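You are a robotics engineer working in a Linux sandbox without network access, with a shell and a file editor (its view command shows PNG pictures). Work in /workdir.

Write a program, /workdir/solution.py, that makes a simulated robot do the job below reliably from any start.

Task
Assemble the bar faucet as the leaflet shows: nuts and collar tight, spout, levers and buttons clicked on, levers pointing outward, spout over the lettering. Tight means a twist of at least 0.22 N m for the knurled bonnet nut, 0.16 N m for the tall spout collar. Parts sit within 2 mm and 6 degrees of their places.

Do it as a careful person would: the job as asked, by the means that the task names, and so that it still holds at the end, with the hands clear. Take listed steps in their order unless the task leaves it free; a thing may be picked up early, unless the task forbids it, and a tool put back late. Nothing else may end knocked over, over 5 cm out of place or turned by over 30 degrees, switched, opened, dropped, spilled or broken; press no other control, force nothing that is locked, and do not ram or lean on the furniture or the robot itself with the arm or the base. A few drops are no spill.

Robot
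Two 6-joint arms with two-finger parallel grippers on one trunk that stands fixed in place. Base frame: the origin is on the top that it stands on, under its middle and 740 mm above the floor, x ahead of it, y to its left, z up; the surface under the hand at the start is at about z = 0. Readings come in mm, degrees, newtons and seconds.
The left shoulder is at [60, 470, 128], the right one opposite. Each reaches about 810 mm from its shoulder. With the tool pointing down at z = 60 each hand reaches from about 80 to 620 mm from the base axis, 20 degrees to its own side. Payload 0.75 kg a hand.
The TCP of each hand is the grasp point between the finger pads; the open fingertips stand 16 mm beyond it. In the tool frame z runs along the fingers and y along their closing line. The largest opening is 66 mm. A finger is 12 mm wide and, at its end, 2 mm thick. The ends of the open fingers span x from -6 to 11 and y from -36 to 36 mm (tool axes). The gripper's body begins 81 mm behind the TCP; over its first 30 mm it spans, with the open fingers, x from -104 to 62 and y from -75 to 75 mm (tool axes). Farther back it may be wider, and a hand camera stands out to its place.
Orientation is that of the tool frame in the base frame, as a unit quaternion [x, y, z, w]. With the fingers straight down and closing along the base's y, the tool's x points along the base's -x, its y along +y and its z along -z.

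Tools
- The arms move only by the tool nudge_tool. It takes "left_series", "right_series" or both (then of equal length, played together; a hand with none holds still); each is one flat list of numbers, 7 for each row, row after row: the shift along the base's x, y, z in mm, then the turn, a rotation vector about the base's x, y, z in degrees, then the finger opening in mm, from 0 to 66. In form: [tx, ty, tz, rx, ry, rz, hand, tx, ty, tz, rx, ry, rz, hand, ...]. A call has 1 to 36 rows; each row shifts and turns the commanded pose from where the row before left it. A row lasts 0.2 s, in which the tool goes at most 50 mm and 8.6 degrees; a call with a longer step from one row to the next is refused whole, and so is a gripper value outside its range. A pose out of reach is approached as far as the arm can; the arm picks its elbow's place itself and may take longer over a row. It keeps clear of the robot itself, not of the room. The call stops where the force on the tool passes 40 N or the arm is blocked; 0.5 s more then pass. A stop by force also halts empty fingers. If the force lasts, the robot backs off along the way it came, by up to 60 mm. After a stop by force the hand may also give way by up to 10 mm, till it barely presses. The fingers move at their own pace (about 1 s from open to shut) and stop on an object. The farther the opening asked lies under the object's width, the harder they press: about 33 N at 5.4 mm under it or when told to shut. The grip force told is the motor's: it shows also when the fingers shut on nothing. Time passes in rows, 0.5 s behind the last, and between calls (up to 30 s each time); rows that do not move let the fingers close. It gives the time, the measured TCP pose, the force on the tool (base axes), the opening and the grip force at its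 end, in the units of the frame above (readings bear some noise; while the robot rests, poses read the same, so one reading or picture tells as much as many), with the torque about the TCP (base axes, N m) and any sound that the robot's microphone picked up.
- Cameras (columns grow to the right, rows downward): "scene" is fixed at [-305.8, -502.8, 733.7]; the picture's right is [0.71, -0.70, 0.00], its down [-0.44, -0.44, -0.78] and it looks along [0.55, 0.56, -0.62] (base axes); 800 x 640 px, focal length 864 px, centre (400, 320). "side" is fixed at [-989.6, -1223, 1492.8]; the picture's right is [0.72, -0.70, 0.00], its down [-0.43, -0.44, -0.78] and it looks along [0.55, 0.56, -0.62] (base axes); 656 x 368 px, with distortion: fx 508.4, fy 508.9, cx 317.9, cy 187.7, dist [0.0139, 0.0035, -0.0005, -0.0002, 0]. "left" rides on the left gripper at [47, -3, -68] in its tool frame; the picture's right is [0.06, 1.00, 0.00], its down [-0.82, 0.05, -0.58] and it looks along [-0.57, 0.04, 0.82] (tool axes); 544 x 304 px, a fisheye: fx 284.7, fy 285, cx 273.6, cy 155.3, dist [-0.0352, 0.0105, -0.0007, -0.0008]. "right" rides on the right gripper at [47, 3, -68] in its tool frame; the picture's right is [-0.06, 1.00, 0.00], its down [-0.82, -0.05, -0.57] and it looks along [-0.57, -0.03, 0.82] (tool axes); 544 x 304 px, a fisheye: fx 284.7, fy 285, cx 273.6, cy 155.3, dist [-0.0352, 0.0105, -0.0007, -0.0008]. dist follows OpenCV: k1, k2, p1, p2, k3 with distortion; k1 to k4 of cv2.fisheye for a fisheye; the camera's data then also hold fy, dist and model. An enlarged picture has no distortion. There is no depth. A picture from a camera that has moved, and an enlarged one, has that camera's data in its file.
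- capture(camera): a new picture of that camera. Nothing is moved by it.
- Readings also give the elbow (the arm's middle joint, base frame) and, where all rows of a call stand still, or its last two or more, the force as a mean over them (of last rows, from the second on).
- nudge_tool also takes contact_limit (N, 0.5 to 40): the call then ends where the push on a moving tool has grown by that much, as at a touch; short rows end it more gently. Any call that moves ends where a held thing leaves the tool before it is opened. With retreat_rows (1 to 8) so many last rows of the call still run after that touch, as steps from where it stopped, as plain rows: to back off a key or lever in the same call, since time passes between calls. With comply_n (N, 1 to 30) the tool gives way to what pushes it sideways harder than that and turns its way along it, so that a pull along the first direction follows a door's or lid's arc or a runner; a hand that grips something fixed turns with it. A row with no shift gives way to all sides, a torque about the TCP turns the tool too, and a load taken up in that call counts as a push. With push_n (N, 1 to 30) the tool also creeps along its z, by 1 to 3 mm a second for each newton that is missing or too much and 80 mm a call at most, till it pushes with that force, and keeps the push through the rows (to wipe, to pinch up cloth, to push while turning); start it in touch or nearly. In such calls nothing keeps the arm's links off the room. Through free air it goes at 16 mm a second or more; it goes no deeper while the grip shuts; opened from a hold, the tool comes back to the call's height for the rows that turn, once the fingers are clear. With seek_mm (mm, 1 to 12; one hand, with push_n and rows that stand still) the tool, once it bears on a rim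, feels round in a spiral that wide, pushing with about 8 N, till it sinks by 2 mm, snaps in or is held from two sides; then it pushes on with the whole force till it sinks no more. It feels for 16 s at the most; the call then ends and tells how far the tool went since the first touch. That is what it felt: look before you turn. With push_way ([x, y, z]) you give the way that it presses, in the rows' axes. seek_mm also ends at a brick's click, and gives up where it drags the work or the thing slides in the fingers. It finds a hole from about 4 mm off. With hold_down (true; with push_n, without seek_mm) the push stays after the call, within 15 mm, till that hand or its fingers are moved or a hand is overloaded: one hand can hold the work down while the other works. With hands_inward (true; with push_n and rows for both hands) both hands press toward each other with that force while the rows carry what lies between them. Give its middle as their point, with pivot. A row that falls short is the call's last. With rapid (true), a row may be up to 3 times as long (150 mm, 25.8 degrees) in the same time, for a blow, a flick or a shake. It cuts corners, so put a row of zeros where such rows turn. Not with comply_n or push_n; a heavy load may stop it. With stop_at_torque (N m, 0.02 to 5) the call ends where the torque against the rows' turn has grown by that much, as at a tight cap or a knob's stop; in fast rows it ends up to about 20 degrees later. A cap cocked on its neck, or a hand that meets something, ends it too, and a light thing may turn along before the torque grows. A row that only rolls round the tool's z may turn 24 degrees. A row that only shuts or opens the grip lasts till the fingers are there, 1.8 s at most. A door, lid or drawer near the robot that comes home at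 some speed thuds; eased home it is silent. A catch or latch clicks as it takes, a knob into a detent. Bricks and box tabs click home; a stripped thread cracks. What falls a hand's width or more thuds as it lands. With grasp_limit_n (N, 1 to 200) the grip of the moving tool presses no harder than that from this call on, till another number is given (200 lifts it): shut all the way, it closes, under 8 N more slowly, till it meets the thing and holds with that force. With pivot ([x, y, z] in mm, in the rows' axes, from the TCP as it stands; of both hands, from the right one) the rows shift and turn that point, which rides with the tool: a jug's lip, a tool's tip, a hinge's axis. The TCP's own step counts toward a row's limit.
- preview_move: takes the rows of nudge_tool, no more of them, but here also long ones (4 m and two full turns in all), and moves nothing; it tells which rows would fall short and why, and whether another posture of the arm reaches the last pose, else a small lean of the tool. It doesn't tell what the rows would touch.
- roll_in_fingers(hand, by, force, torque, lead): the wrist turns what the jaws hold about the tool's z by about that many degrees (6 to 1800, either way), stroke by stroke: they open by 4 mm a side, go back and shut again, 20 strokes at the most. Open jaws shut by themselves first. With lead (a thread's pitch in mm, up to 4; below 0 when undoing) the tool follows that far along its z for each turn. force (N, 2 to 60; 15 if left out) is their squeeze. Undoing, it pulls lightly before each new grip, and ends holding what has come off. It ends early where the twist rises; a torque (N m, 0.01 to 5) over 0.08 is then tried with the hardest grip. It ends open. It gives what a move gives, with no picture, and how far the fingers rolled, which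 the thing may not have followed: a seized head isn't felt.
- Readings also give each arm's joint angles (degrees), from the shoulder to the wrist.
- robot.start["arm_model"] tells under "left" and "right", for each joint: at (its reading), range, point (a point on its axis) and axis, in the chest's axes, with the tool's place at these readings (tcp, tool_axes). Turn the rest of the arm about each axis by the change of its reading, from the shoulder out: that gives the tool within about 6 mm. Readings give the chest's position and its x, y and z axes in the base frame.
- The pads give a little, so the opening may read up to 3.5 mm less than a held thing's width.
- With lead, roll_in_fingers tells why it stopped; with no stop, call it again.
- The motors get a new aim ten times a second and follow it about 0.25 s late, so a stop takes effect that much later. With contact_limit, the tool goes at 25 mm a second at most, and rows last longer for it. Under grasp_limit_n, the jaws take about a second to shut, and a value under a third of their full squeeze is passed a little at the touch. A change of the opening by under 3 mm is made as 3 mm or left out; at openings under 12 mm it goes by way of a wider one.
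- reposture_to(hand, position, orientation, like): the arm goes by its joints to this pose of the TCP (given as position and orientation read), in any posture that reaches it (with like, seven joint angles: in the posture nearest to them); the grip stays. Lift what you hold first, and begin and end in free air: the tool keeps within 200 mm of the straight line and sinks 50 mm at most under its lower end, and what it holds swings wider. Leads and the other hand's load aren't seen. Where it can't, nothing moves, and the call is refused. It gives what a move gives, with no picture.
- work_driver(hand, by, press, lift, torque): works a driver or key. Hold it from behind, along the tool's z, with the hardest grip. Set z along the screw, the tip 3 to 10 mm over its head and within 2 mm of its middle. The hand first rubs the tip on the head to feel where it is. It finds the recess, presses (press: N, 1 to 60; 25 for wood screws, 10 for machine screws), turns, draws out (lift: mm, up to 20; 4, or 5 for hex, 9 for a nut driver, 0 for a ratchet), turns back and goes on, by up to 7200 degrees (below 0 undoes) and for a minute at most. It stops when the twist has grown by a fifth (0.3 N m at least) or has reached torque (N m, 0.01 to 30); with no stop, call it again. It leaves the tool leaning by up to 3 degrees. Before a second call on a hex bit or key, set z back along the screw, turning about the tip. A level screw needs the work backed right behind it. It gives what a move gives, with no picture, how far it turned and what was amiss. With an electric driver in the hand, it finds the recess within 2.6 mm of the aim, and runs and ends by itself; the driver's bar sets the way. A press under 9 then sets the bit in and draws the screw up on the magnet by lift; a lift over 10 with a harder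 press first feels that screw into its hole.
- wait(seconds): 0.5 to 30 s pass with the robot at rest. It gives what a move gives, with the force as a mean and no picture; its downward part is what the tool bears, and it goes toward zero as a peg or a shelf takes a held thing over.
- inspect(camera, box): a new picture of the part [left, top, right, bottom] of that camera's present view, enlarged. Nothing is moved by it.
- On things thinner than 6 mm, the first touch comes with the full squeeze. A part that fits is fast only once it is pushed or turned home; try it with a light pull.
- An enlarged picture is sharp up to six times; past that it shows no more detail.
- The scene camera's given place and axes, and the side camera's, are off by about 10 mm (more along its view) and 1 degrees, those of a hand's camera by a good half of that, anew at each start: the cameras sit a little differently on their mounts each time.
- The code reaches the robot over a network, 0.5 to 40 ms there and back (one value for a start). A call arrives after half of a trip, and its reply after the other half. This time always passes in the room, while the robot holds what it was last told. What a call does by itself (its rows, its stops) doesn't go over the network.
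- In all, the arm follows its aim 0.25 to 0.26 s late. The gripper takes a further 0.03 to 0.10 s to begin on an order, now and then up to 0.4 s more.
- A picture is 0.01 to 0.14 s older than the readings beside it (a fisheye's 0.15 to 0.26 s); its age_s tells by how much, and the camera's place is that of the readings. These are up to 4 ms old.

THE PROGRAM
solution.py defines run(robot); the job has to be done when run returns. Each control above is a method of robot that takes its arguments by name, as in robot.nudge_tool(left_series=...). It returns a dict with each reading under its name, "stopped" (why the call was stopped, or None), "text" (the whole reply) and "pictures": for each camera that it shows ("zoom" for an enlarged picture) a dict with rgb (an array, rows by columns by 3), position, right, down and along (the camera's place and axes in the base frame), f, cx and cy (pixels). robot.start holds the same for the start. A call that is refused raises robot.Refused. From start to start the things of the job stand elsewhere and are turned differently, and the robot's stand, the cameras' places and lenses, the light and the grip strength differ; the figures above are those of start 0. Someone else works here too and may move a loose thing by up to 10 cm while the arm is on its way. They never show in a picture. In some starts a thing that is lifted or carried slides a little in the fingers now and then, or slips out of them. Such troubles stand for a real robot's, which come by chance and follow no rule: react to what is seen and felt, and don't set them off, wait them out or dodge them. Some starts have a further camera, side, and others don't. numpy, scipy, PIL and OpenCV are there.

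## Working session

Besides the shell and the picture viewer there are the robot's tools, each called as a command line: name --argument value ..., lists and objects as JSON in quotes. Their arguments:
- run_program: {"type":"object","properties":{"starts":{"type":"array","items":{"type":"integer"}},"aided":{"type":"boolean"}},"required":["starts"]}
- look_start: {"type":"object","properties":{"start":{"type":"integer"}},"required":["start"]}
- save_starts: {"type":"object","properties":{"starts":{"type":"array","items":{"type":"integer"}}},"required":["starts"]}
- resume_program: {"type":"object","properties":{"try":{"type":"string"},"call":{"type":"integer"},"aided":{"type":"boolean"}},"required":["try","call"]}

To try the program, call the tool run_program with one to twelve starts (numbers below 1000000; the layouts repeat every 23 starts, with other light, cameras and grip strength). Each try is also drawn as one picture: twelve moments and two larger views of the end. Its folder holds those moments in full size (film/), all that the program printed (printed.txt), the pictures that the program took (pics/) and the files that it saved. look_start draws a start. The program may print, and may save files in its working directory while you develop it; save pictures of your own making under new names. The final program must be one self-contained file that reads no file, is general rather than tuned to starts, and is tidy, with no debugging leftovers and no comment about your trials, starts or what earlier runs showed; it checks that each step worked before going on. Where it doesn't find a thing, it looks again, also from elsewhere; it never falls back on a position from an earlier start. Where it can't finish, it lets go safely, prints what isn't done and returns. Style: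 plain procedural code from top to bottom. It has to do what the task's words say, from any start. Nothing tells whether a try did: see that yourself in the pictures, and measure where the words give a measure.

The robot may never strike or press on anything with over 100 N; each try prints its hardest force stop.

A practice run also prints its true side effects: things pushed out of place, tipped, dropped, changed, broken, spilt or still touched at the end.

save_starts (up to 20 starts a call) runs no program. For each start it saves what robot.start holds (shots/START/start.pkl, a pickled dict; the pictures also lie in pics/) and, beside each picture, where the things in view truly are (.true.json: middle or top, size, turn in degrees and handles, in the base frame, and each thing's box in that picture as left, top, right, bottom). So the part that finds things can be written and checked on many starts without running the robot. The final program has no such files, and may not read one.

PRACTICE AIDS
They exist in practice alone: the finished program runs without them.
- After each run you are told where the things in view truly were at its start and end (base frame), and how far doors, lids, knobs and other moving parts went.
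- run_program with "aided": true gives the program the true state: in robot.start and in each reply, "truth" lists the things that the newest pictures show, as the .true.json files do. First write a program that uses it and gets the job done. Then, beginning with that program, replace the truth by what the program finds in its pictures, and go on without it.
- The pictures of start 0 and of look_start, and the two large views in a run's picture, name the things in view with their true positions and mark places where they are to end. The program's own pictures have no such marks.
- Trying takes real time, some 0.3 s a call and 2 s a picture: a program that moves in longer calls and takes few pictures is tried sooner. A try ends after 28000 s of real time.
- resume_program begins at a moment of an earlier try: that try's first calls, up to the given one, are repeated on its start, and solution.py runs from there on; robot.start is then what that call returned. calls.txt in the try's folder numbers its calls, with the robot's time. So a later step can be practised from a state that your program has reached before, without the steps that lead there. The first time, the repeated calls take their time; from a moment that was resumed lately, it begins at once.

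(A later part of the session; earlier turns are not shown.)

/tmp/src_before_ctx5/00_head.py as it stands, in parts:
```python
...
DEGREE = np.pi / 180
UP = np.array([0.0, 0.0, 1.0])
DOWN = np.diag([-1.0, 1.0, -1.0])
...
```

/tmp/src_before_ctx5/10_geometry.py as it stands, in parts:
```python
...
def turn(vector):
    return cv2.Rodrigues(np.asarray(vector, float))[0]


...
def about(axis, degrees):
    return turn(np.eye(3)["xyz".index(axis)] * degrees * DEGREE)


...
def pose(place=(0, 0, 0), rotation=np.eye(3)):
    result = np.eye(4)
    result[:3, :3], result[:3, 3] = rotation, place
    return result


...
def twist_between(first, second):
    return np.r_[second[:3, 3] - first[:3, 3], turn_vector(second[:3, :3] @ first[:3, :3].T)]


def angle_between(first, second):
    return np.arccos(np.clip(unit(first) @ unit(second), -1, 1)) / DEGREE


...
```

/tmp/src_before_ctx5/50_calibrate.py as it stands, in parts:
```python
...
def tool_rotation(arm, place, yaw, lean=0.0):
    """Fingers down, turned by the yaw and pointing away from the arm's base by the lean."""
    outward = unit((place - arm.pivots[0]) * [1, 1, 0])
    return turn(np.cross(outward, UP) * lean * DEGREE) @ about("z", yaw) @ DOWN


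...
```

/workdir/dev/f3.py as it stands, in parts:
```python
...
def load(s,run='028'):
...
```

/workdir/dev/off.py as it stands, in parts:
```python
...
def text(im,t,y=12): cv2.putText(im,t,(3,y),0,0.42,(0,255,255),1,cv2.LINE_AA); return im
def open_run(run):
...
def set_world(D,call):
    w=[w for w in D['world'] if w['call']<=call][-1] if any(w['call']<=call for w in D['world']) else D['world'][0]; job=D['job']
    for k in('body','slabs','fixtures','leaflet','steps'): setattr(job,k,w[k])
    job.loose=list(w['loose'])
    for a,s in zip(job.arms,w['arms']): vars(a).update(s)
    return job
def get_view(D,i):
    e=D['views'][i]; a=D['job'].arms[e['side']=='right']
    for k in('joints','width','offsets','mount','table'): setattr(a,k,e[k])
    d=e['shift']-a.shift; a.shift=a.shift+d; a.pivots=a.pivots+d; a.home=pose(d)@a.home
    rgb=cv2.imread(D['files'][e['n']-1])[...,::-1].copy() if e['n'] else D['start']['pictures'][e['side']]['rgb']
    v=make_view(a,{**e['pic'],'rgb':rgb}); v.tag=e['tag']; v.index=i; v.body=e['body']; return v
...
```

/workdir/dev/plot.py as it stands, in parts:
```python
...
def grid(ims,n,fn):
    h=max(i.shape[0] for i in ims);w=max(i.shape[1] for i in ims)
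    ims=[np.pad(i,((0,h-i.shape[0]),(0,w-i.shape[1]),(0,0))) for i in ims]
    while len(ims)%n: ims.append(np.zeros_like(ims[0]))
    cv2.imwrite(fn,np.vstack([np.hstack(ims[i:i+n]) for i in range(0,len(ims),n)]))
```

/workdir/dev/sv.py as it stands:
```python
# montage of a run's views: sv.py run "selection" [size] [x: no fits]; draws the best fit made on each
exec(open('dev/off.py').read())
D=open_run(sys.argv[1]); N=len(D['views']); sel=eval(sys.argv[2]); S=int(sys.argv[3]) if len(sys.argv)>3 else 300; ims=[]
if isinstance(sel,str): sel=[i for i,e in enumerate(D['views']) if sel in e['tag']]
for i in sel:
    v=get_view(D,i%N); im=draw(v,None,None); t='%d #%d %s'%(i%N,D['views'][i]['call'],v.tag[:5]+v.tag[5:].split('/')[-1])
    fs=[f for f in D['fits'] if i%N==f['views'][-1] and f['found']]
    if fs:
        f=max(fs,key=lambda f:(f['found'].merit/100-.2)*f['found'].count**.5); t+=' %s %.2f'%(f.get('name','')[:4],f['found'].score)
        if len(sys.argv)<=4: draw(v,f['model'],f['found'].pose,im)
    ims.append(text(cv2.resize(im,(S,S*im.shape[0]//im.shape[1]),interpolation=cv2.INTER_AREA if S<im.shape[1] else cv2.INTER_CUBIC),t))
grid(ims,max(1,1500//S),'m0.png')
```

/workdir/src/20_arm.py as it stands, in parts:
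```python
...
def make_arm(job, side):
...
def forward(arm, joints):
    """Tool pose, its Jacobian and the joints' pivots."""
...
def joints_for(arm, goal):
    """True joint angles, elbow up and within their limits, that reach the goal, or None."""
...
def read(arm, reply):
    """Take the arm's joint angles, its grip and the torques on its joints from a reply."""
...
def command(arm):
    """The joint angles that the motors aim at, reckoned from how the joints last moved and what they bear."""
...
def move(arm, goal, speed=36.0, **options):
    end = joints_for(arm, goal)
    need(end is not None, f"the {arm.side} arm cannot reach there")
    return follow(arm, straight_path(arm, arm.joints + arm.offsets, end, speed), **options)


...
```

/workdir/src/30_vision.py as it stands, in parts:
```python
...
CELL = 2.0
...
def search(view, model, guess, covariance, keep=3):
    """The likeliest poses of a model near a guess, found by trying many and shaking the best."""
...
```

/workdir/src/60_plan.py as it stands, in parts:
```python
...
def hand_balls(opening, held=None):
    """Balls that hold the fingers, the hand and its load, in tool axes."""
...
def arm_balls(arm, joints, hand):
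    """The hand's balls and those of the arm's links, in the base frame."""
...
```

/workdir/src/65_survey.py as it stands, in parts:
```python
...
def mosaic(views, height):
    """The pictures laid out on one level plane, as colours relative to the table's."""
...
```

```bash
cd /workdir && ./lg 032_start2 262 300 400 | grep -v -E "fit asm|free_hand|recover|regain_body|!! hardest"; cat > /tmp/t.py <<'EOF'
exec(open('dev/off.py').read())
D=open_run('032_start2')
for m in D['move']:
    if 268<=m['call']<=282: r=m['reply']; print(m['call'],m['tag'],r['left_position'],r['left_joint angles'],r['left_elbow'],r['left_ft_force'])
EOF
python /tmp/t.py
```

```text
#262 v145 check <seal 0> right
#263 v146 -> sight_body [275.9 -41.4 72.6] tilt 0 yaw -0
#264 v147 -> check_seal None
#264 v147 carry_out <seal -1>
#264 v147 -> plan_for plan left cost -1 slant 0 place [155. -15. 4.3] tilt 0 yaw -60 cpu 4.6
#264 v147 examine left ( seal [208.1 380.5 3.9] tilt 0 yaw -0 m2.1)
#267 v148 -> identify at [208.1 380.5] ( seal [208.8 379.8 4. ] tilt 0 yaw -0 m2.4) cpu 1.3
#269 v150 -> examine ( seal [208.8 379.8 4. ] tilt 0 yaw -0 m2.4) cpu 3.2
#269 v150 -> plan_for plan left cost -1 slant 0 place [155. -15. 4.3] tilt 0 yaw -60 cpu 3.6
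#269 v150 pick left ( seal [208.8 379.8 4. ] tilt 0 yaw -0 m2.4) [2.9 -1.7 15.3] tilt 180 yaw 150
#271 v151 fit seal 0.06 n71 moved [-0. 8.3 0. -0. -0.4 -0. ]
#271 v151 TROUBLE the seal is no longer there @ carry_out/fetch/pick/take_hold/sight_part/lose
#272 v151 !! the left upper arm leant on something, up to 40 N | hardest press of base, trunk or arm so far: 40 N | stopped in row 6 (left hand): the force on the tool passed its limit at 40 N (the readings are fr
#273 v151 !! the left upper arm leant on something, up to 25 N | hardest press of base, trunk or arm so far: 40 N
#276 v153 carry_out <seal -1>
#278 v153 !! the left upper arm leant on something, up to 28 N | hardest press of base, trunk or arm so far: 40 N
#280 v155 -> identify at [288. 404.] ( seal [295.1 396.6 3.9] tilt 0 yaw -0 m2.6)
#280 v155 -> plan_for plan left cost -1 slant 0 place [155. -15. 4.3] tilt 0 yaw -60 cpu 4.7
#280 v155 examine left ( seal [295.1 396.6 3.9] tilt 0 yaw -0 m2.6)
#282 v156 -> identify at [295.1 396.6] ( seal [294.5 396.1 3.7] tilt 1 yaw -0 m2.6) cpu 1.2
#284 v158 -> examine ( seal [294.5 396.1 3.7] tilt 1 yaw -0 m2.6) cpu 2.7
#284 v158 -> plan_for plan left cost -1 slant 0 place [155. -15. 4.3] tilt 0 yaw -60 cpu 3.4
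#284 v158 pick left ( seal [294.5 396.1 3.7] tilt 1 yaw -0 m2.6) [3.2 -0.9 15.3] tilt 180 yaw 165
#286 v159 fit seal 0.55 n71 moved [0. -0.1 1.5 0.1 0.8 0. ]
#290 v160 fit seal 0.52 n74 moved [-0.3 -0.1 0.1 0.2 0.4 0. ]
#296 v160 -> take_hold w 16.7 tq [-0.2 -0.6 0.2 -0.1 0.3 -0.1]
#298 v161 fit seal 0.45 n52 moved [0.2 0.1 0.1 -0.2 -1.2 -0. ]
#298 v161 fit seal 0.43 n50 moved [0.2 0.1 0.2 -0.2 -1.3 0. ]
#298 v161 -> sight_held True [3.7 0.1 14.6] z [0.2 -0. -10. ] cpu 1.1
#298 v161 set_down left [155. -15. 4.3] tilt 0 yaw -60
#300 v162 fit seal 0.47 n51 moved [0. 0.1 0. 0.5 0.1 -0. ]
#300 v162 -> sight_held True [3.8 0.2 14.5] z [0.2 -0. -10. ]
270 seal-1:pick/take_hold [210.4, 382.1, 60.4] [32.2, -25.8, 0.0, 148.9, -2.0, 57.0, 6.5] [-5.1, 511.0, 424.1] [10.9, -8.9, -0.1]
272 seal-1:recover/free_hand [207.9, 383.6, 95.6] [32.3, -28.0, 0.0, 142.8, -1.8, 68.9, 6.2] [-15.0, 516.9, 421.0] [6.4, -3.1, 5.0]
273 seal-1:recover/regain_body [259.2, 263.0, 258.8] [46.8, -13.0, 0.0, 98.2, -1.0, 95.5, 50.7] [54.0, 477.2, 434.1] [-7.5, 9.0, -9.3]
274 seal-1:recover/regain_body [259.3, 262.6, 259.3] [46.8, -12.9, 0.0, 98.1, -1.0, 95.5, 50.7] [54.0, 477.2, 434.1] [-4.8, 7.3, -6.9]
277 seal-1:fetch/find [259.4, 262.3, 259.8] [46.9, -12.9, 0.0, 98.0, -1.0, 95.5, 50.7] [53.9, 476.0, 434.0] [-4.1, 5.8, -4.8]
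278 seal-1:fetch/find [207.5, 440.5, 212.4] [13.8, -41.3, 0.0, 127.7, -1.9, 92.4, -72.4] [-89.0, 507.0, 393.0] [8.5, -3.4, 7.8]
281 seal-1:fetch/examine [297.1, 412.5, 84.9] [14.8, -13.4, 0.0, 133.3, -1.6, 61.5, -71.4] [48.7, 473.2, 434.0] [-11.1, 3.7, -0.3]
```

View /workdir/runs/032_start2/pics/000_side.png

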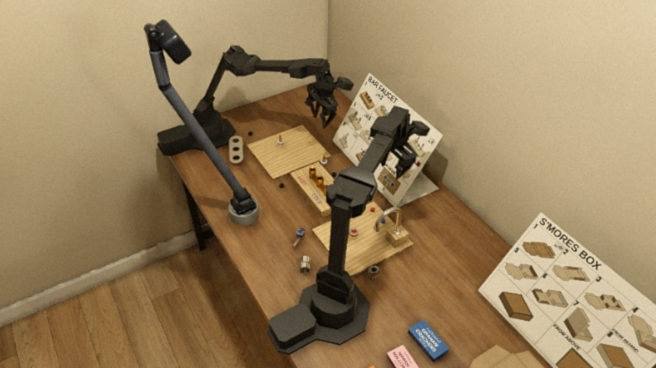

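```bash
cd /workdir && ./lg 032_start3 1005 1072 260 | grep -v -E "fit asm|free_hand|recover|regain_body|!! hardest"; grep -A22 "TROUBLE Traceback" runs/032_start3/log.txt | grep -E "line|error" | head -12
```

```text
#1005 v378 -> sight_body [312.1 0.6 71.9] tilt 0 yaw 0
#1006 v379 -> check_part [0.2 -50.8 43.7] tilt 0 yaw 15
#1006 v379 carry_out <spout 0>
#1006 v379 -> plan_for plan right cost 65 slant 48 place False
#1006 v379 examine right ( spout [422.2 -309.9 52.1] tilt 4 yaw -1 minf)
#1008 v380 fit spout 0.50 n167 moved [1.2 -3.4 -0.1 -3.1 -0.8 1.4]
#1016 v387 fit spout 0.57 n118 moved [-0.4 0.4 0.6 0.2 -2.7 -0.7]
#1016 v387 -> examine ( spout [423.1 -313. 51.7] tilt 4 yaw -0 minf) cpu 3.8
#1016 v387 -> plan_for plan right cost 63 slant 48 place False
#1016 v387 pick right ( spout [423.1 -313. 51.7] tilt 4 yaw -0 minf) [-0. -11.1 23.6] tilt 132 yaw 90
#1019 v388 fit spout 0.43 n203 moved [-1. 2.1 1.2 0.3 1.2 0.3]
#1023 v389 fit spout 0.45 n120 moved [0.9 0.7 0.2 1.7 -0.4 -0.1]
#1027 v389 -> take_hold w 12.9 tq [-0.8 -1.5 1.8 0.1 0.1 0.1]
#1029 v390 fit spout 0.54 n38 moved [-0.4 -3.6 1.9 -3.8 -0.2 -0.1]
#1029 v390 -> sight_held True [-11.3 -0.2 20.3] z [7.9 -0.1 -6.2]
#1031 v391 fit spout 0.44 n36 moved [0.1 -0.2 1.6 1.8 0.1 -0.1]
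#1031 v391 fit spout 0.50 n19 moved [0.2 2.9 -3.2 15.5 1. -0.6]
#1031 v391 -> sight_held True [-12. 0.1 24.6] z [5.9 0. -8.1]
#1032 v392 -> sight_body [312.9 0.4 71.8] tilt 0 yaw -0
#1036 v393 fit spout 0.56 n20 moved [-0.2 0.4 -0.3 0.2 1.4 -1. ]
#1036 v393 -> sight_held True [-11.8 -0.1 25.1] z [5.9 0.3 -8.1]
#1038 v393 -> bring_over [0.6 0. 72.8] tilt 0 yaw 0 cpu 1.1
#1042 v393 -> sink False [-0.4 3.7 61.7] tilt 1 yaw -0 w 12.9 tq [0.6 -3.2 -2.5 0.2 -0.8 -0. ]
#1044 v394 TROUBLE Traceback (most recent call last):
 File "solution.py", line 2031, in succeeds
 try: action(*arguments)
 ~~~~~~^^^^^^^^^^^^
 File "solution.py", line 2012, in g
 try: r=f(*a,**k)
 ~^^^^^^^^
 File "solution.py", line 1871, in carry_out
 ~~~~~~^^^^^^^^^^^
 File "solution.py", line 2012, in g
 try: r=f(*a,**k)
 ~^^^^^^^^
 sight_load(arm)
 ~~~~~~~~~~^^^^^
 File "solution.py", line 1626, in sight_load
 need(sight_held(arm), f"the {arm.held.kind} is not seen between the fingers")
 ~~~~~~~~~~^^^^^
 File "solution.py", line 2012, in g
 try: r=f(*a,**k)
 ~^^^^^^^^
 File "solution.py", line 1354, in sight_held
 found = fit([view], MODELS[part.kind], view.tool @ part.in_hand, doubt, tries)
 File "solution.py", line 1985, in fit
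 t=_time.process_time(); f=_fit(views,model,guess,cov,*a,**k)
 ~~~~^^^^^^^^^^^^^^^^^^^^^^^^^^^^^^
 File "solution.py", line 591, in fit
 fits = [refine(views, model, frame, guess, covariance) for frame in search(views[-1], model, twisted(guess, twist), covariance)]
 ~~~~~~^^^^^^^^^^^^^^^^^^^^^^^^^^^^^^^^^^^^^^^^
 File "solution.py", line 567, in refine
 _, pixels, normals, slopes = edges_in_picture(view, model, frame)
 ~~~~~~~~~~~~~~~~^^^^^^^^^^^^^^^^^^^^
 File "solution.py", line 480, in edges_in_picture
 edges = edges[in_sight(view, project(view, edges[:, :3]))]
 ~~~~~~~~^^^^^^^^^^^^^^^^^^^^^^^^^^^^^^^^^^^
 File "solution.py", line 362, in in_sight
 return inside & (sample(view.mask, pixels) == 0)
 ~~~~~~^^^^^^^^^^^^^^^^^^^
 File "solution.py", line 356, in sample
 values = cv2.remap(image, grid, None, cv2.INTER_LINEAR, borderMode=cv2.BORDER_REPLICATE)
cv2.error: OpenCV(4.12.0) /io/opencv/modules/imgproc/src/imgwarp.cpp:1703: error: (-215:Assertion failed) !_map1.empty() in function 'remap'


#1049 v396 put_away right
#1051 v397 fit spout 0.44 n28 moved [0.4 -0.5 3.4 0.1 0.2 0.4]
#1051 v397 TROUBLE Traceback (most recent call last):
 File "solution.py", line 2031, in succeeds
 try: action(*arguments)
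 ~~~~~~^^^^^^^^^^^^
 File "solution.py", line 2012, in g
 try: r=f(*a,**k)
 ~^^^^^^^^
 put_away(arm)
 ~~~~~~~~^^^^^
 File "solution.py", line 2012, in g
 try: r=f(*a,**k)
 ~^^^^^^^^
 File "solution.py", line 1904, in put_away
 sight_held(arm)
 ~~~~~~~~~~^^^^^
 File "solution.py", line 2012, in g
 try: r=f(*a,**k)
 ~^^^^^^^^
 File "solution.py", line 1354, in sight_held
 found = fit([view], MODELS[part.kind], view.tool @ part.in_hand, doubt, tries)
 File "solution.py", line 1985, in fit
 t=_time.process_time(); f=_fit(views,model,guess,cov,*a,**k)
 ~~~~^^^^^^^^^^^^^^^^^^^^^^^^^^^^^^
 File "solution.py", line 591, in fit
 fits = [refine(views, model, frame, guess, covariance) for frame in search(views[-1], model, twisted(guess, twist), covariance)]
 ~~~~~~^^^^^^^^^^^^^^^^^^^^^^^^^^^^^^^^^^^^^^^^^^^^^^^^^^^^^
 File "solution.py", line 516, in search
 points, _, normals, slopes = edges_in_picture(view, model, guess)
 ~~~~~~~~~~~~~~~~^^^^^^^^^^^^^^^^^^^^
 File "solution.py", line 480, in edges_in_picture
 edges = edges[in_sight(view, project(view, edges[:, :3]))]
 ~~~~~~~~^^^^^^^^^^^^^^^^^^^^^^^^^^^^^^^^^^^
 File "solution.py", line 362, in in_sight
 return inside & (sample(view.mask, pixels) == 0)
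 ~~~~~~^^^^^^^^^^^^^^^^^^^
 File "solution.py", line 356, in sample
 values = cv2.remap(image, grid, None, cv2.INTER_LINEAR, borderMode=cv2.BORDER_REPLICATE)
cv2.error: OpenCV(4.12.0) /io/opencv/modules/imgproc/src/imgwarp.cpp:1703: error: (-215:Assertion failed) !_map1.empty() in function 'remap'


#1054 v399 put_away right
#1056 v400 fit spout 0.44 n13 moved [1.6 0. 1.4 0.1 2.2 0.2]
#1056 v400 fit spout 0.46 n30 moved [-2.1 -0.1 6.5 -0.7 -8.2 -2.7]
#1056 v400 -> sight_held True [-13.4 -0.1 23.7] z [5.6 0.3 -8.3]
#1056 v400 set_down right [422.5 -310.2 52.7] tilt 4 yaw -0
#1058 v401 fit spout 0.63 n14 moved [0. 1.7 -0.6 -1.1 -0.1 -0.1]
#1058 v401 -> sight_held True [-12.4 -0.1 25.2] z [5.7 0.3 -8.2]
#1066 v401 carry_out <spout 0>
#1066 v401 -> plan_for plan right cost 64 slant 48 place False
#1066 v401 examine right ( spout [422.5 -310.4 52.7] tilt 4 yaw -0 minf)
#1068 v402 fit spout 0.15 n161 moved [13.7 9.9 1. -3.1 -3.9 1.7]
#1068 v402 TROUBLE the spout is no longer there @ carry_out/fetch/examine/sight_part/lose
#1072 v404 carry_out <spout 0>
  File "solution.py", line 2031, in succeeds
  File "solution.py", line 2012, in g
  File "solution.py", line 1871, in carry_out
  File "solution.py", line 2012, in g
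  File "solution.py", line 1668, in put_on
  File "solution.py", line 1626, in sight_load
  File "solution.py", line 2012, in g
  File "solution.py", line 1354, in sight_held
  File "solution.py", line 2031, in succeeds
  File "solution.py", line 2012, in g
  File "solution.py", line 1917, in recover
  File "solution.py", line 2012, in g
```

```bash
cd /workdir && python dev/sv.py 032_start3 "[387,388,389,390,392,393]" 500
```

```text
(no output)
```

View /workdir/m0.png

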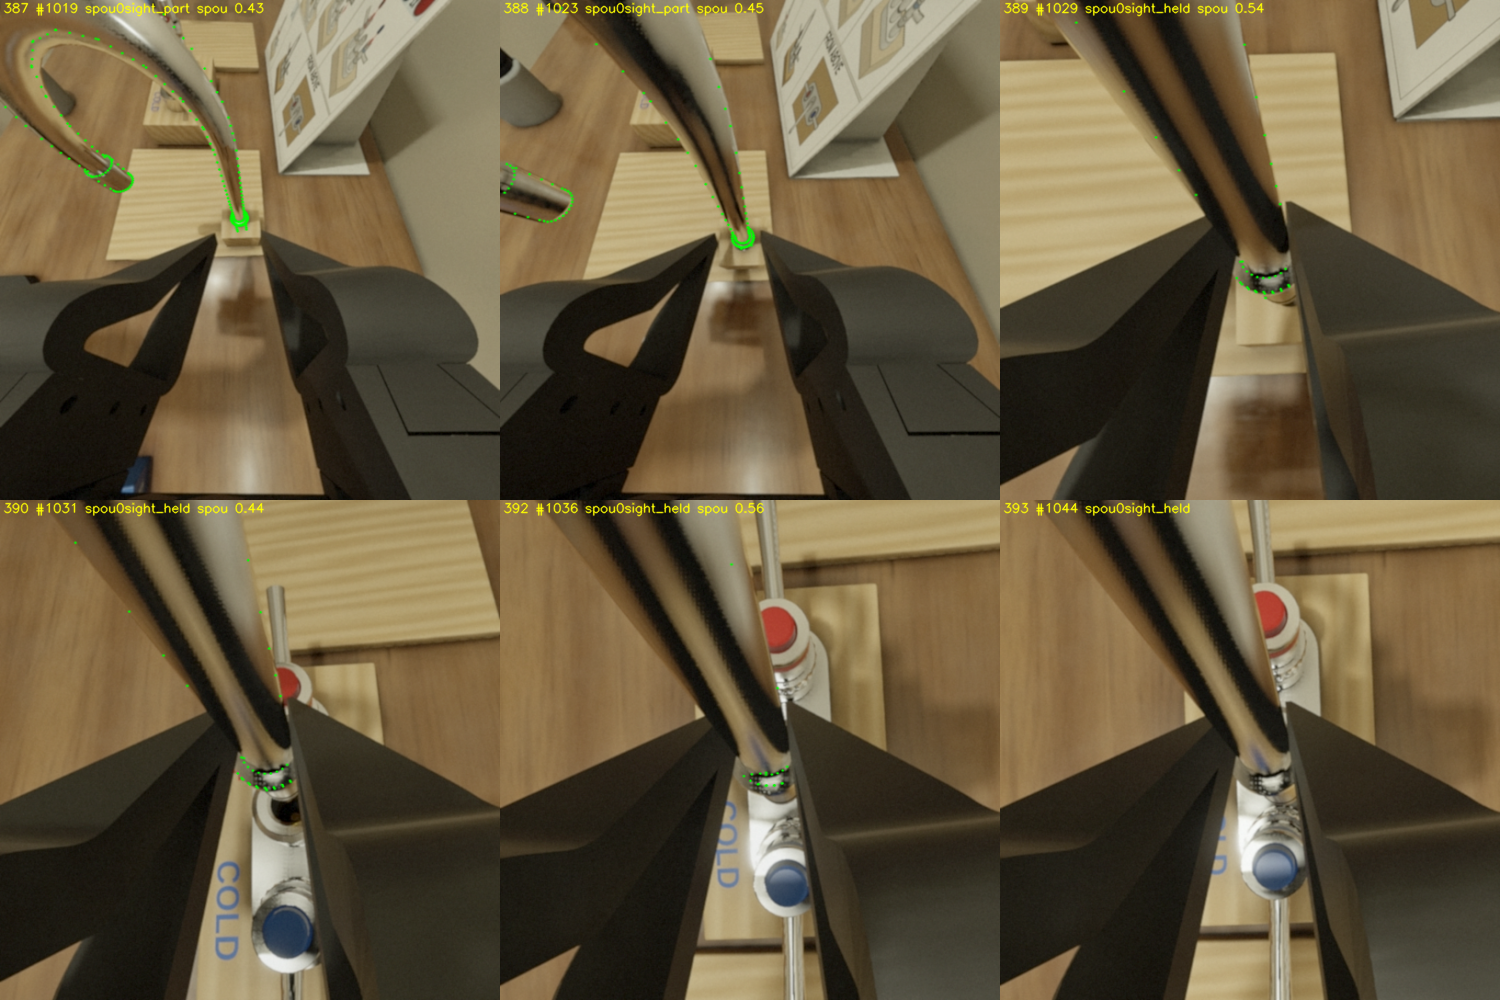

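```bash
cd /workdir
cat > dev/xprobe.py <<'EOF'
def experiment(robot):
    job = Record(robot=robot, snaps=0); job.arms=[make_arm(job, side) for side in ("left", "right")]
    arm=job.arms[0]; out=[]; rng=np.random.default_rng(1)
    move(arm,pose((260,400,200),DOWN))
    def goal(p):
        r,b,z,yaw,lean,side=p
        place=arm.pivots[0]*[1,1,0]+r*about('z',b)[:,0]+UP*z
        return pose(place,turn(about('z',b)[:,0]*side*DEGREE)@tool_rotation(arm,place,yaw+b,lean))
    lo=np.array([95,-60,8,-170,-50,-25]); hi=np.array([230,10,200,170,25,25])
    for n in range(260):
        here=forward(arm,command(arm))[0]; p=np.array([215,-20,100,rng.uniform(-160,160),0,0.]); rows=[]; goals=[]; js=[]
        target=rng.uniform(lo,hi); target[0]=95; target[2]=8+190*rng.uniform()**2
        for s in np.linspace(0,1,30):
            q=p+(target-p)*np.array([s,s,min(1,3*s),0,min(1,3*s),min(1,3*s)]); g=goal(q); j=joints_for(arm,g)
            if j is None: break
            rows+=[float(x) for x in (*(twist_between(here,g)/np.repeat([1,DEGREE],3)),66)]; here=g; goals.append(g); js.append(j)
        if len(goals)<5: continue
        try: r=robot.preview_move(left_series=rows)
        except robot.Refused as e: print(e); continue
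        out.append((goals,js,r['text']))
        if n<2: print(r['text'][:600])
    pickle.dump(out,open('probe.pkl','wb'))
EOF
./mk dev/xprobe.py
cat > /tmp/t.py <<'EOF'
exec(open('dev/off.py').read())
ims=[]
CELLS = np.stack(np.mgrid[-100:700:CELL, 300:800:CELL], -1)
for run in ('031_start4','031_start3','031_start1','031_start2','030_start0','030_start5'):
  D=open_run(run); job=set_world(D,200)
  idx=[i for i,e in enumerate(D['views']) if e['tag'].endswith('survey') and e['side']=='left'][:8]
  views=[get_view(D,i) for i in idx]; set_world(D,200)
  m=np.clip(np.exp(mosaic(views,0)+job.arms[0].table)-30,0,255).astype(np.uint8)[...,::-1].copy()
  for y in (550,600,650): m[::6,int((y-300)/2)]=(0,255,0)
  ims.append(text(m,run+' %s'%[round(s.pose[1,3]) for s in job.slabs[:2]]))
grid(ims,6,'m0.png')
EOF
python /tmp/t.py
```

```text
(no output)
```

run_program --starts '[0]'

```text
start 0: the program ran to its end; ended at 0 s after 0 calls; force stops 0; side effects: none; picture: runs/033_start0/film.png
truly, at the start (base frame, mm): brass tap body middle [248.0, 7.0, 36.0], turned -88.0 degrees; chrome deck cover middle [385.0, 316.0, 18.0], turned 154.0 degrees; seat seal middle [196.0, 168.0, 15.0], turned 162.0 degrees; seat seal middle [324.0, 412.0, 5.0], turned 70.0 degrees; seat seal middle [429.0, 202.0, 5.0], turned 35.0 degrees; valve cartridge middle [263.0, 320.0, 33.0], turned -92.0 degrees; valve cartridge middle [151.0, -26.0, 23.0], turned 173.0 degrees; knurled bonnet nut middle [394.0, 91.0, 16.0], turned -113.0 degrees; knurled bonnet nut middle [290.0, -369.0, 21.0], turned 11.0 degrees; tall spout collar middle [325.0, -207.0, 28.0], turned 54.0 degrees; red banded lever middle [260.0, -202.0, 24.0], turned -90.0 degrees; blue banded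 lever middle [193.0, -230.0, 24.0], turned -5.0 degrees; index button middle [380.0, -165.0, 16.0], turned -90.0 degrees; index button middle [380.0, -225.0, 16.0], turned -90.0 degrees; gooseneck spout middle [325.0, -310.0, 100.0], turned -90.0 degrees; spout parts board middle [285.0, -240.0, 27.0], turned -90.0 degrees
truly, at the end (base frame, mm): brass tap body middle [248.0, 7.0, 36.0], turned -88.0 degrees; chrome deck cover middle [385.0, 316.0, 18.0], turned 154.0 degrees; seat seal middle [196.0, 168.0, 15.0], turned 162.0 degrees; seat seal middle [324.0, 412.0, 5.0], turned 70.0 degrees; seat seal middle [429.0, 202.0, 5.0], turned 35.0 degrees; valve cartridge middle [263.0, 320.0, 33.0], turned -92.0 degrees; valve cartridge middle [151.0, -26.0, 23.0], turned 173.0 degrees; knurled bonnet nut middle [394.0, 91.0, 16.0], turned -113.0 degrees; knurled bonnet nut middle [290.0, -369.0, 21.0], turned 11.0 degrees; tall spout collar middle [325.0, -207.0, 28.0], turned 54.0 degrees; red banded lever middle [260.0, -202.0, 24.0], turned -90.0 degrees; blue banded lever middle [193.0, -230.0, 24.0], turned -5.0 degrees; index button middle [380.0, -165.0, 16.0], turned -90.0 degrees; index button middle [380.0, -225.0, 16.0], turned -90.0 degrees; gooseneck spout middle [325.0, -310.0, 100.0], turned -90.0 degrees; spout parts board middle [285.0, -240.0, 27.0], turned -90.0 degrees
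 for k,x in picture.items() if k!='rgb'})
                                                                                                                                                                              ^^^^^^^^^^^^
AttributeError: 'types.SimpleNamespace' object has no attribute 'body'

calls 0 pics 0 real 0 cpu 0
```

View /workdir/m0.png

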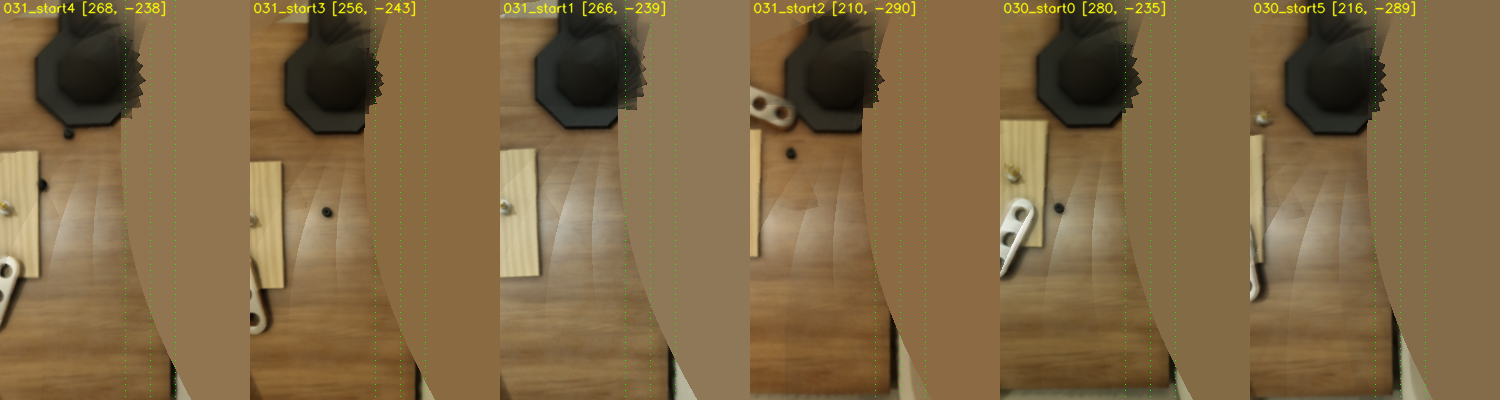

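```bash
cd /workdir && sed -i 's/job = Record(robot=robot, snaps=0)/job = Record(robot=robot, snaps=0, body=np.eye(4))/' dev/xprobe.py && ./mk dev/xprobe.py
```

```text
(no output)
```

run_program --starts '[0]'

```text
start 0: the program ran to its end; ended at 17 s after 261 calls; force stops 0; side effects: none; picture: runs/034_start0/film.png
truly, at the start (base frame, mm): brass tap body middle [248.0, 7.0, 36.0], turned -88.0 degrees; chrome deck cover middle [385.0, 316.0, 18.0], turned 154.0 degrees; seat seal middle [196.0, 168.0, 15.0], turned 162.0 degrees; seat seal middle [324.0, 412.0, 5.0], turned 70.0 degrees; seat seal middle [429.0, 202.0, 5.0], turned 35.0 degrees; valve cartridge middle [263.0, 320.0, 33.0], turned -92.0 degrees; valve cartridge middle [151.0, -26.0, 23.0], turned 173.0 degrees; knurled bonnet nut middle [394.0, 91.0, 16.0], turned -113.0 degrees; knurled bonnet nut middle [290.0, -369.0, 21.0], turned 11.0 degrees; tall spout collar middle [325.0, -207.0, 28.0], turned 54.0 degrees; red banded lever middle [260.0, -202.0, 24.0], turned -90.0 degrees; blue banded lever middle [193.0, -230.0, 24.0], turned -5.0 degrees; index button middle [380.0, -165.0, 16.0], turned -90.0 degrees; index button middle [380.0, -225.0, 16.0], turned -90.0 degrees; gooseneck spout middle [325.0, -310.0, 100.0], turned -90.0 degrees; spout parts board middle [285.0, -240.0, 27.0], turned -90.0 degrees
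truly, at the end (base frame, mm): brass tap body middle [248.0, 7.0, 36.0], turned -88.0 degrees; chrome deck cover middle [385.0, 316.0, 18.0], turned 154.0 degrees; seat seal middle [196.0, 168.0, 15.0], turned 162.0 degrees; seat seal middle [324.0, 412.0, 5.0], turned 70.0 degrees; seat seal middle [429.0, 202.0, 5.0], turned 35.0 degrees; valve cartridge middle [263.0, 320.0, 33.0], turned -92.0 degrees; valve cartridge middle [151.0, -26.0, 23.0], turned 173.0 degrees; knurled bonnet nut middle [394.0, 91.0, 16.0], turned -113.0 degrees; knurled bonnet nut middle [290.0, -369.0, 21.0], turned 11.0 degrees; tall spout collar middle [325.0, -207.0, 28.0], turned 54.0 degrees; red banded lever middle [260.0, -202.0, 24.0], turned -90.0 degrees; blue banded lever middle [193.0, -230.0, 24.0], turned -5.0 degrees; index button middle [380.0, -165.0, 16.0], turned -90.0 degrees; index button middle [380.0, -225.0, 16.0], turned -90.0 degrees; gooseneck spout middle [325.0, -310.0, 100.0], turned -90.0 degrees; valve parts board middle [272.0, 274.0, 5.0], turned -92.0 degrees
left hand would fall short: row 23, 24, 25, 26, 27, 28, 29, 30 (row 23: the arm would meet the robot's body; short by 5.0 mm and 1.0 degrees; no clear posture reaches the last pose from here)
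left hand would fall short: row 17, 18, 19, 20, 21, 22, 23, 24, 25, 26, 27, 28, 29, 30 (row 17: the arm would meet the robot's body; short by 3.0 mm and 0.0 degrees; no clear posture reaches the last pose from here)
calls 261 pics 0 real 58 cpu 9
```

```bash
cd /workdir && cat > dev/pr.py <<'EOF'
exec(open('dev/off.py').read())
import re,collections
D=open_run('034_start0'); arm=D['job'].arms[0]
P=pickle.load(open('runs/034_start0/probe.pkl','rb'))
S=[];why=collections.Counter()
for goals,js,t in P:
    m=re.search(r'\(row (\d+): ([^;]*);',t)
    why[m and m.group(2)]+=1
    if m and 'meet' in m.group(2) and int(m.group(1))>3:
        k=int(m.group(1))-1; S.append((goals[k-1],js[k-1],1)); 
    elif not m: S.append((goals[-1],js[-1],0))
print(why,len(S))
print(arm.pivots-arm.pivots[0]*[1,1,0])
hand=hand_balls(66)
if __name__=='__main__' and len(sys.argv)==1:
  for g,j,hit in S[:60]:
    r=np.hypot(*(g[:3,3]-arm.pivots[0])[:2]); tool,J,pv=forward(arm,j)
    B=arm_balls(arm,j,hand)[:len(hand)]; sh=pv[1]
    d=np.linalg.norm(B[:,:3]-sh,axis=1)-B[:,3]; k=d.argmin()
    print(hit,'r %3.0f z %3.0f'%(r,g[2,3]),np.degrees(j).round(),'shoulder dist %.0f'%d[k],hand[k])
EOF
python dev/pr.py
```

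```text
Counter({"the arm would meet the robot's body": 195, None: 65}) 260
[[   0.     0.    80. ]
 [   0.     0.   128. ]
 [  75.   -92.4  409.8]
 [ 200.8 -247.4  421. ]
 [ 263.8 -324.9  426.6]
 [ 263.  -323.9  321.9]]
1 r 128 z  40 [ 57. -14. 149. -11.  68.  28.] shoulder dist 89 [ 51.   0. -76.  18.]
1 r 153 z  47 [ -2. -35. 159.  15.  51.  -8.] shoulder dist 75 [ 51.   0. -76.  18.]
0 r  95 z 191 [  45.  -31.  131.    0.  109. -118.] shoulder dist 90 [ -1.6 -34.2  15.    0. ]
1 r 186 z  35 [ 21. -31. 160.  -1.  34. 149.] shoulder dist 61 [-100.    0. -116.   28.]
1 r 149 z   9 [ 16. -13. 153.   2.  51.  36.] shoulder dist 114 [ 51.   0. -76.  18.]
0 r  95 z 116 [ 19. -41. 147.  -0.  86.  46.] shoulder dist 61 [ 14.17  47.27 -13.57   0.  ]
1 r 186 z  34 [   5.  -22.  154.   18.   45. -138.] shoulder dist 97 [-10. -56. -92.  26.]
1 r 103 z 106 [  4.  -6. 137.  -2.  99. 121.] shoulder dist 73 [-1.6 34.2 15.   0. ]
1 r 186 z  65 [  8. -34. 156.  22.  49.  78.] shoulder dist 81 [-10.  56. -92.  26.]
0 r 116 z 157 [ 65. -59. 148. -25.  89. 170.] shoulder dist 68 [-21.  54. -36.   0.]
1 r 141 z  13 [ 19.  14. 135.  -6.  78.  70.] shoulder dist 134 [ 25.  54. -36.   0.]
1 r 149 z  42 [ 10.  12. 131.   4.  87. -52.] shoulder dist 139 [ 10.83 -39.43   3.57   0.  ]
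1 r 145 z  84 [  44.  -18.  142.  -12.   79. -102.] shoulder dist 103 [-18.7  -53.25 -30.5    0.  ]
1 r 149 z   9 [ 13.   5. 140.   6.  68.  84.] shoulder dist 125 [-10.  56. -92.  26.]
1 r 157 z  47 [ 23. -12. 143.  -6.  68. -66.] shoulder dist 116 [-10. -56. -92.  26.]
1 r 128 z  16 [ -5.  -4. 148.  12.  64.  -1.] shoulder dist 100 [ 51.   0. -76.  18.]
1 r 107 z 118 [ 68. -53. 152. -17.  82. -36.] shoulder dist 47 [ 25. -54. -36.   0.]
1 r 141 z  11 [  0. -10. 152.  12.  56.   6.] shoulder dist 101 [ 51.   0. -76.  18.]
1 r 128 z  39 [ 48.   4. 139.  -9.  80.  29.] shoulder dist 123 [ 51.   0. -76.  18.]
0 r  95 z 142 [ 37. -34. 140.   7.  97. -83.] shoulder dist 59 [  8.6 -34.2  15.    0. ]
0 r  95 z 176 [ 11. -32. 134.   2. 106. -41.] shoulder dist 84 [  8.6 -32.9  15.    0. ]
1 r 153 z  56 [   8.  -12.  142.    4.   72. -104.] shoulder dist 112 [-10. -56. -92.  26.]
0 r 145 z 164 [ -10.  -27.  131.   10.   96. -171.] shoulder dist 129 [ -1.6 -34.2  15.    0. ]
1 r 132 z  83 [  19.  -32.  150.  -13.   73. -129.] shoulder dist 82 [-100.    0. -116.   28.]
1 r 165 z  17 [ 20.  -5. 146.  15.  60. -73.] shoulder dist 131 [ 25.   -54.   -53.33   0.  ]
1 r 153 z  24 [ 19. -28. 159.  -8.  44.  33.] shoulder dist 89 [ 51.   0. -76.  18.]
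1 r 165 z  79 [ 36. -37. 152.  -2.  57.  93.] shoulder dist 77 [-10.  56. -92.  26.]
0 r 194 z  78 [   8.  -31.  150.   14.   53. -167.] shoulder dist 81 [-100.    0. -116.   28.]
1 r 153 z  63 [  22.    1.  134.    7.   84. -131.] shoulder dist 127 [-16.4 -52.5 -25.    0. ]
1 r 182 z  24 [ 36. -20. 157. -31.  44.  28.] shoulder dist 107 [ 51.   0. -76.  18.]
1 r 149 z  10 [  31.    3.  141.    6.   67. -136.] shoulder dist 130 [-10. -56. -92.  26.]
1 r 178 z  41 [  2. -19. 151.  20.  54.  47.] shoulder dist 106 [-10.  56. -92.  26.]
0 r 190 z  43 [  18.  -26.  154.   10.   43. -167.] shoulder dist 62 [-100.    0. -116.   28.]
1 r 157 z  36 [ 23.  -3. 140.  11.  71.  81.] shoulder dist 121 [-10.  56. -92.  26.]
1 r 178 z  17 [  5. -11. 150.  21.  51. -84.] shoulder dist 120 [-10. -56. -92.  26.]
0 r  95 z 167 [ 56. -58. 144. -18.  95.  26.] shoulder dist 88 [ 10.83 -34.07   3.57   0.  ]
0 r  95 z 178 [ 99. -70. 145. -22.  95. 100.] shoulder dist 68 [ 14.17  47.27 -13.57   0.  ]
1 r 157 z  55 [ 40. -22. 148.  -3.  63. -44.] shoulder dist 111 [ 25.   -54.   -44.67   0.  ]
1 r 141 z  68 [  0.   3. 133.   2.  90. -30.] shoulder dist 129 [  8.6 -34.2  15.    0. ]
1 r 149 z   9 [  3. -10. 153.  22.  53.  -2.] shoulder dist 104 [ 51.   0. -76.  18.]
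1 r 141 z   8 [  6.  14. 135.  -3.  77. -84.] shoulder dist 138 [  0.  -52.5 -25.    0. ]
0 r  95 z 137 [  31.  -26.  139.    5.   99. -151.] shoulder dist 71 [ -1.6 -34.2  15.    0. ]
1 r 174 z  19 [ -2. -13. 151.  18.  51.  50.] shoulder dist 109 [-10.  56. -92.  26.]
0 r  95 z 166 [ -4. -58. 144.  14.  92. -30.] shoulder dist 93 [ 51.   0. -76.  18.]
1 r 165 z   8 [ 31. -15. 154.   0.  45.   5.] shoulder dist 108 [ 51.   0. -76.  18.]
1 r 169 z  45 [ -6. -20. 151.  19.  57.  76.] shoulder dist 89 [-10.  56. -92.  26.]
1 r 136 z  43 [ 31. -11. 145.  -1.  70. -16.] shoulder dist 105 [ 51.   0. -76.  18.]
0 r  95 z 190 [ 76. -63. 143. -26. 103. -64.] shoulder dist 79 [-12.17 -47.27 -13.57   0.  ]
1 r 103 z  86 [ 31.  -8. 140.   0.  91. -98.] shoulder dist 74 [ -5.83 -39.43   3.57   0.  ]
1 r 157 z  24 [ 15.  -9. 147.   9.  60. -55.] shoulder dist 126 [ 25.   -54.   -53.33   0.  ]
1 r 141 z  64 [ 11.  -5. 138.   4.  82. 133.] shoulder dist 121 [-16.4  52.5 -25.    0. ]
1 r 136 z  16 [ -8.  15. 135.   7.  81. -54.] shoulder dist 136 [ 25. -54. -36.   0.]
1 r 107 z 103 [ -3. -32. 146.   3.  84. 151.] shoulder dist 91 [-16.4  37.  -25.    0. ]
1 r 157 z  42 [ 24.   5. 134.   5.  80. -74.] shoulder dist 134 [ 16.4 -52.5 -25.    0. ]
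1 r 136 z  37 [  4.   2. 139.   9.  78. -32.] shoulder dist 126 [ 51.   0. -76.  18.]
0 r  95 z 168 [  14.  -46.  139.    3.   96. -122.] shoulder dist 69 [ -1.6 -34.2  15.    0. ]
1 r 186 z  51 [ 19. -25. 151.  10.  50. 100.] shoulder dist 98 [-10.  56. -92.  26.]
0 r  95 z 184 [ 48. -36. 133.   6. 105.   4.] shoulder dist 89 [ 8.6 32.9 15.   0. ]
1 r 182 z  35 [ 27. -20. 152. -17.  49. -50.] shoulder dist 106 [-10. -56. -92.  26.]
1 r 141 z  48 [  3.   4. 135.   2.  83.  34.] shoulder dist 131 [ 25.  54. -36.   0.]
```

```bash
cd /workdir && cat > /tmp/t.py <<'EOF'
import sys; sys.argv+=['x']
exec(open('dev/pr.py').read())
from scipy.optimize import minimize
o=arm.pivots[0]*[1,1,0]
B=np.array([arm_balls(arm,j,hand)[:len(hand)] for g,j,h in S]); B[:,:,:3]-=o; hit=np.array([h for *_,h in S])==1
def box(B,hx,hy,hz): return np.linalg.norm(np.maximum(abs(B[...,:3])-[hx,hy,hz],0),axis=-1)-B[...,3]
def cyl(B,r,hz): return np.hypot(np.maximum(np.hypot(B[...,0],B[...,1])-r,0),np.maximum(B[...,2]-hz,0))-B[...,3]
for name,d in (('box',box(B,102,102,79)),('cyl',cyl(B,105,79))):
    m=d.min(1); print(name,'hit',np.percentile(m[hit],[0,5,25,50,75,95,100]),'free',np.percentile(m[~hit],[0,5,25,50]))
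d=box(B,102,102,79)
for i in np.argsort([g[2,3] for g,j,h in S])[:90:2]:
    g,j,h=S[i]; k=d[i].argmin(); print(h,(g[:3,3]-o).round(),'lean %.0f'%angle_between(g[:3,2],-UP),'roll %.0f'%np.degrees(j[5]),'box %.0f cyl %.0f'%(d[i,k],cyl(B[i],105,79).min()),hand[k])
EOF
python /tmp/t.py
```

```text
Counter({"the arm would meet the robot's body": 195, None: 65}) 260
[[   0.     0.    80. ]
 [   0.     0.   128. ]
 [  75.   -92.4  409.8]
 [ 200.8 -247.4  421. ]
 [ 263.8 -324.9  426.6]
 [ 263.  -323.9  321.9]]
box hit [-16.33  -0.13   0.     5.28  10.25  15.98  50.1 ] free [ 5.82 16.78 44.96 63.33]
cyl hit [-3.5   0.6   7.33 12.27 14.94 21.44 50.1 ] free [12.76 20.05 44.96 63.33]
1 [160. -22.   8.] lean 25 roll -74 box 8 cyl 10 [-21. -54. -36.   0.]
1 [127. -38.   8.] lean 45 roll 46 box 0 cyl 0 [ 8.6 32.9 15.   0. ]
1 [136.  -4.   8.] lean 48 roll 60 box 2 cyl 0 [ 8.6 34.2 15.   0. ]
1 [133. -67.   9.] lean 23 roll -2 box -2 cyl 2 [ 51.   0. -76.  18.]
1 [117. -70.   9.] lean 29 roll -16 box 0 cyl 3 [ -1.6 -32.9  15.    0. ]
1 [141. -47.   9.] lean 11 roll 36 box -4 cyl 1 [ 51.   0. -76.  18.]
1 [148. -14.   9.] lean 24 roll 10 box 9 cyl 11 [ 25.  54. -36.   0.]
1 [139. -53.   9.] lean 34 roll 84 box 0 cyl 7 [ 8.6 34.2 15.   0. ]
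1 [142. -30.   9.] lean 38 roll -94 box 4 cyl 3 [ -1.6 -34.2  15.    0. ]
1 [132. -86.  10.] lean 26 roll 69 box 0 cyl 13 [ 3.5 34.2 15.   0. ]
1 [145. -47.  11.] lean 32 roll -89 box 7 cyl 11 [-16.4 -52.5 -25.    0. ]
1 [136. -36.  11.] lean 20 roll 6 box 4 cyl 5 [ 51.   0. -76.  18.]
1 [169. -39.  12.] lean 22 roll -60 box 0 cyl -2 [ 51.   0. -76.  18.]
1 [136. -61.  15.] lean 47 roll -96 box 3 cyl 9 [ -1.6 -34.2  15.    0. ]
1 [169. -40.  15.] lean 12 roll -65 box 11 cyl 16 [ 25. -54. -36.   0.]
1 [125. -27.  16.] lean 29 roll -1 box 1 cyl 0 [ 8.6 34.2 15.   0. ]
1 [136.  -4.  16.] lean 50 roll -54 box 6 cyl 5 [  8.6 -34.2  15.    0. ]
1 [163. -70.  17.] lean 18 roll -84 box 9 cyl 17 [ 25. -54. -36.   0.]
1 [143. -84.  17.] lean 10 roll 133 box 0 cyl 11 [-10.06  44.66  -7.86   0.  ]
1 [133. -84.  18.] lean 22 roll -41 box 0 cyl 12 [ -1.6 -32.9  15.    0. ]
1 [114. -58.  18.] lean 25 roll 35 box -1 cyl 1 [-10.   -18.67 -92.    26.  ]
1 [156. -56.  19.] lean 16 roll -61 box 7 cyl 13 [ 16.4 -52.5 -25.    0. ]
1 [144.  -8.  20.] lean 46 roll -73 box 7 cyl 4 [  8.6 -34.2  15.    0. ]
1 [142. -68.  24.] lean 19 roll -55 box 0 cyl 12 [ 11.94 -42.04  -2.14   0.  ]
1 [141. -31.  24.] lean 49 roll 48 box 8 cyl 6 [ 8.6 34.2 15.   0. ]
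1 [178. -40.  24.] lean 21 roll 28 box -1 cyl 0 [ 51.   0. -76.  18.]
1 [173. -56.  24.] lean 19 roll 70 box -16 cyl 6 [ 51.   0. -76.  18.]
1 [149. -50.  25.] lean 28 roll -67 box 1 cyl 13 [-16.4 -52.5 -25.    0. ]
1 [108. -96.  27.] lean 30 roll -129 box 0 cyl 16 [-18.7 -37.5 -30.5   0. ]
1 [117. -78.  28.] lean 44 roll -140 box 3 cyl 9 [ -1.6 -34.2  15.    0. ]
1 [135. -63.  29.] lean 15 roll 3 box 7 cyl 4 [ 25.  54. -36.   0.]
1 [158. -61.  31.] lean 16 roll 113 box 0 cyl 15 [ 20.7   53.25 -30.5    0.  ]
1 [151. -27.  32.] lean 42 roll -39 box 11 cyl 11 [  8.6 -34.2  15.    0. ]
1 [144. -12.  32.] lean 19 roll -47 box 6 cyl 9 [ 20.7  -53.25 -30.5    0.  ]
1 [177. -58.  34.] lean 13 roll -138 box 12 cyl 14 [-29.   -54.   -53.33   0.  ]
1 [174. -65.  35.] lean 16 roll 149 box 0 cyl 16 [-29.    54.   -53.33   0.  ]
1 [158. -73.  36.] lean 24 roll -76 box 0 cyl 6 [ 25. -54. -36.   0.]
1 [126. -87.  36.] lean 50 roll 97 box 0 cyl 15 [-1.6 32.9 15.   0. ]
1 [127. -16.  36.] lean 34 roll -10 box 5 cyl 12 [  8.6 -34.2  15.    0. ]
1 [137. -32.  37.] lean 38 roll 72 box 7 cyl 4 [ 8.6 34.2 15.   0. ]
1 [168. -79.  37.] lean 18 roll 90 box 10 cyl 16 [-25.    54.   -44.67   0.  ]
1 [171. -63.  38.] lean 11 roll -113 box 12 cyl 14 [-29.   -54.   -53.33   0.  ]
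1 [106. -72.  39.] lean 44 roll 29 box 0 cyl 11 [ -1.6 -32.9  15.    0. ]
1 [170. -75.  40.] lean 8 roll -117 box 10 cyl 15 [-29.   -54.   -53.33   0.  ]
1 [ 96. -85.  40.] lean 24 roll 28 box 0 cyl 13 [  3.5 -32.9  15.    0. ]
```

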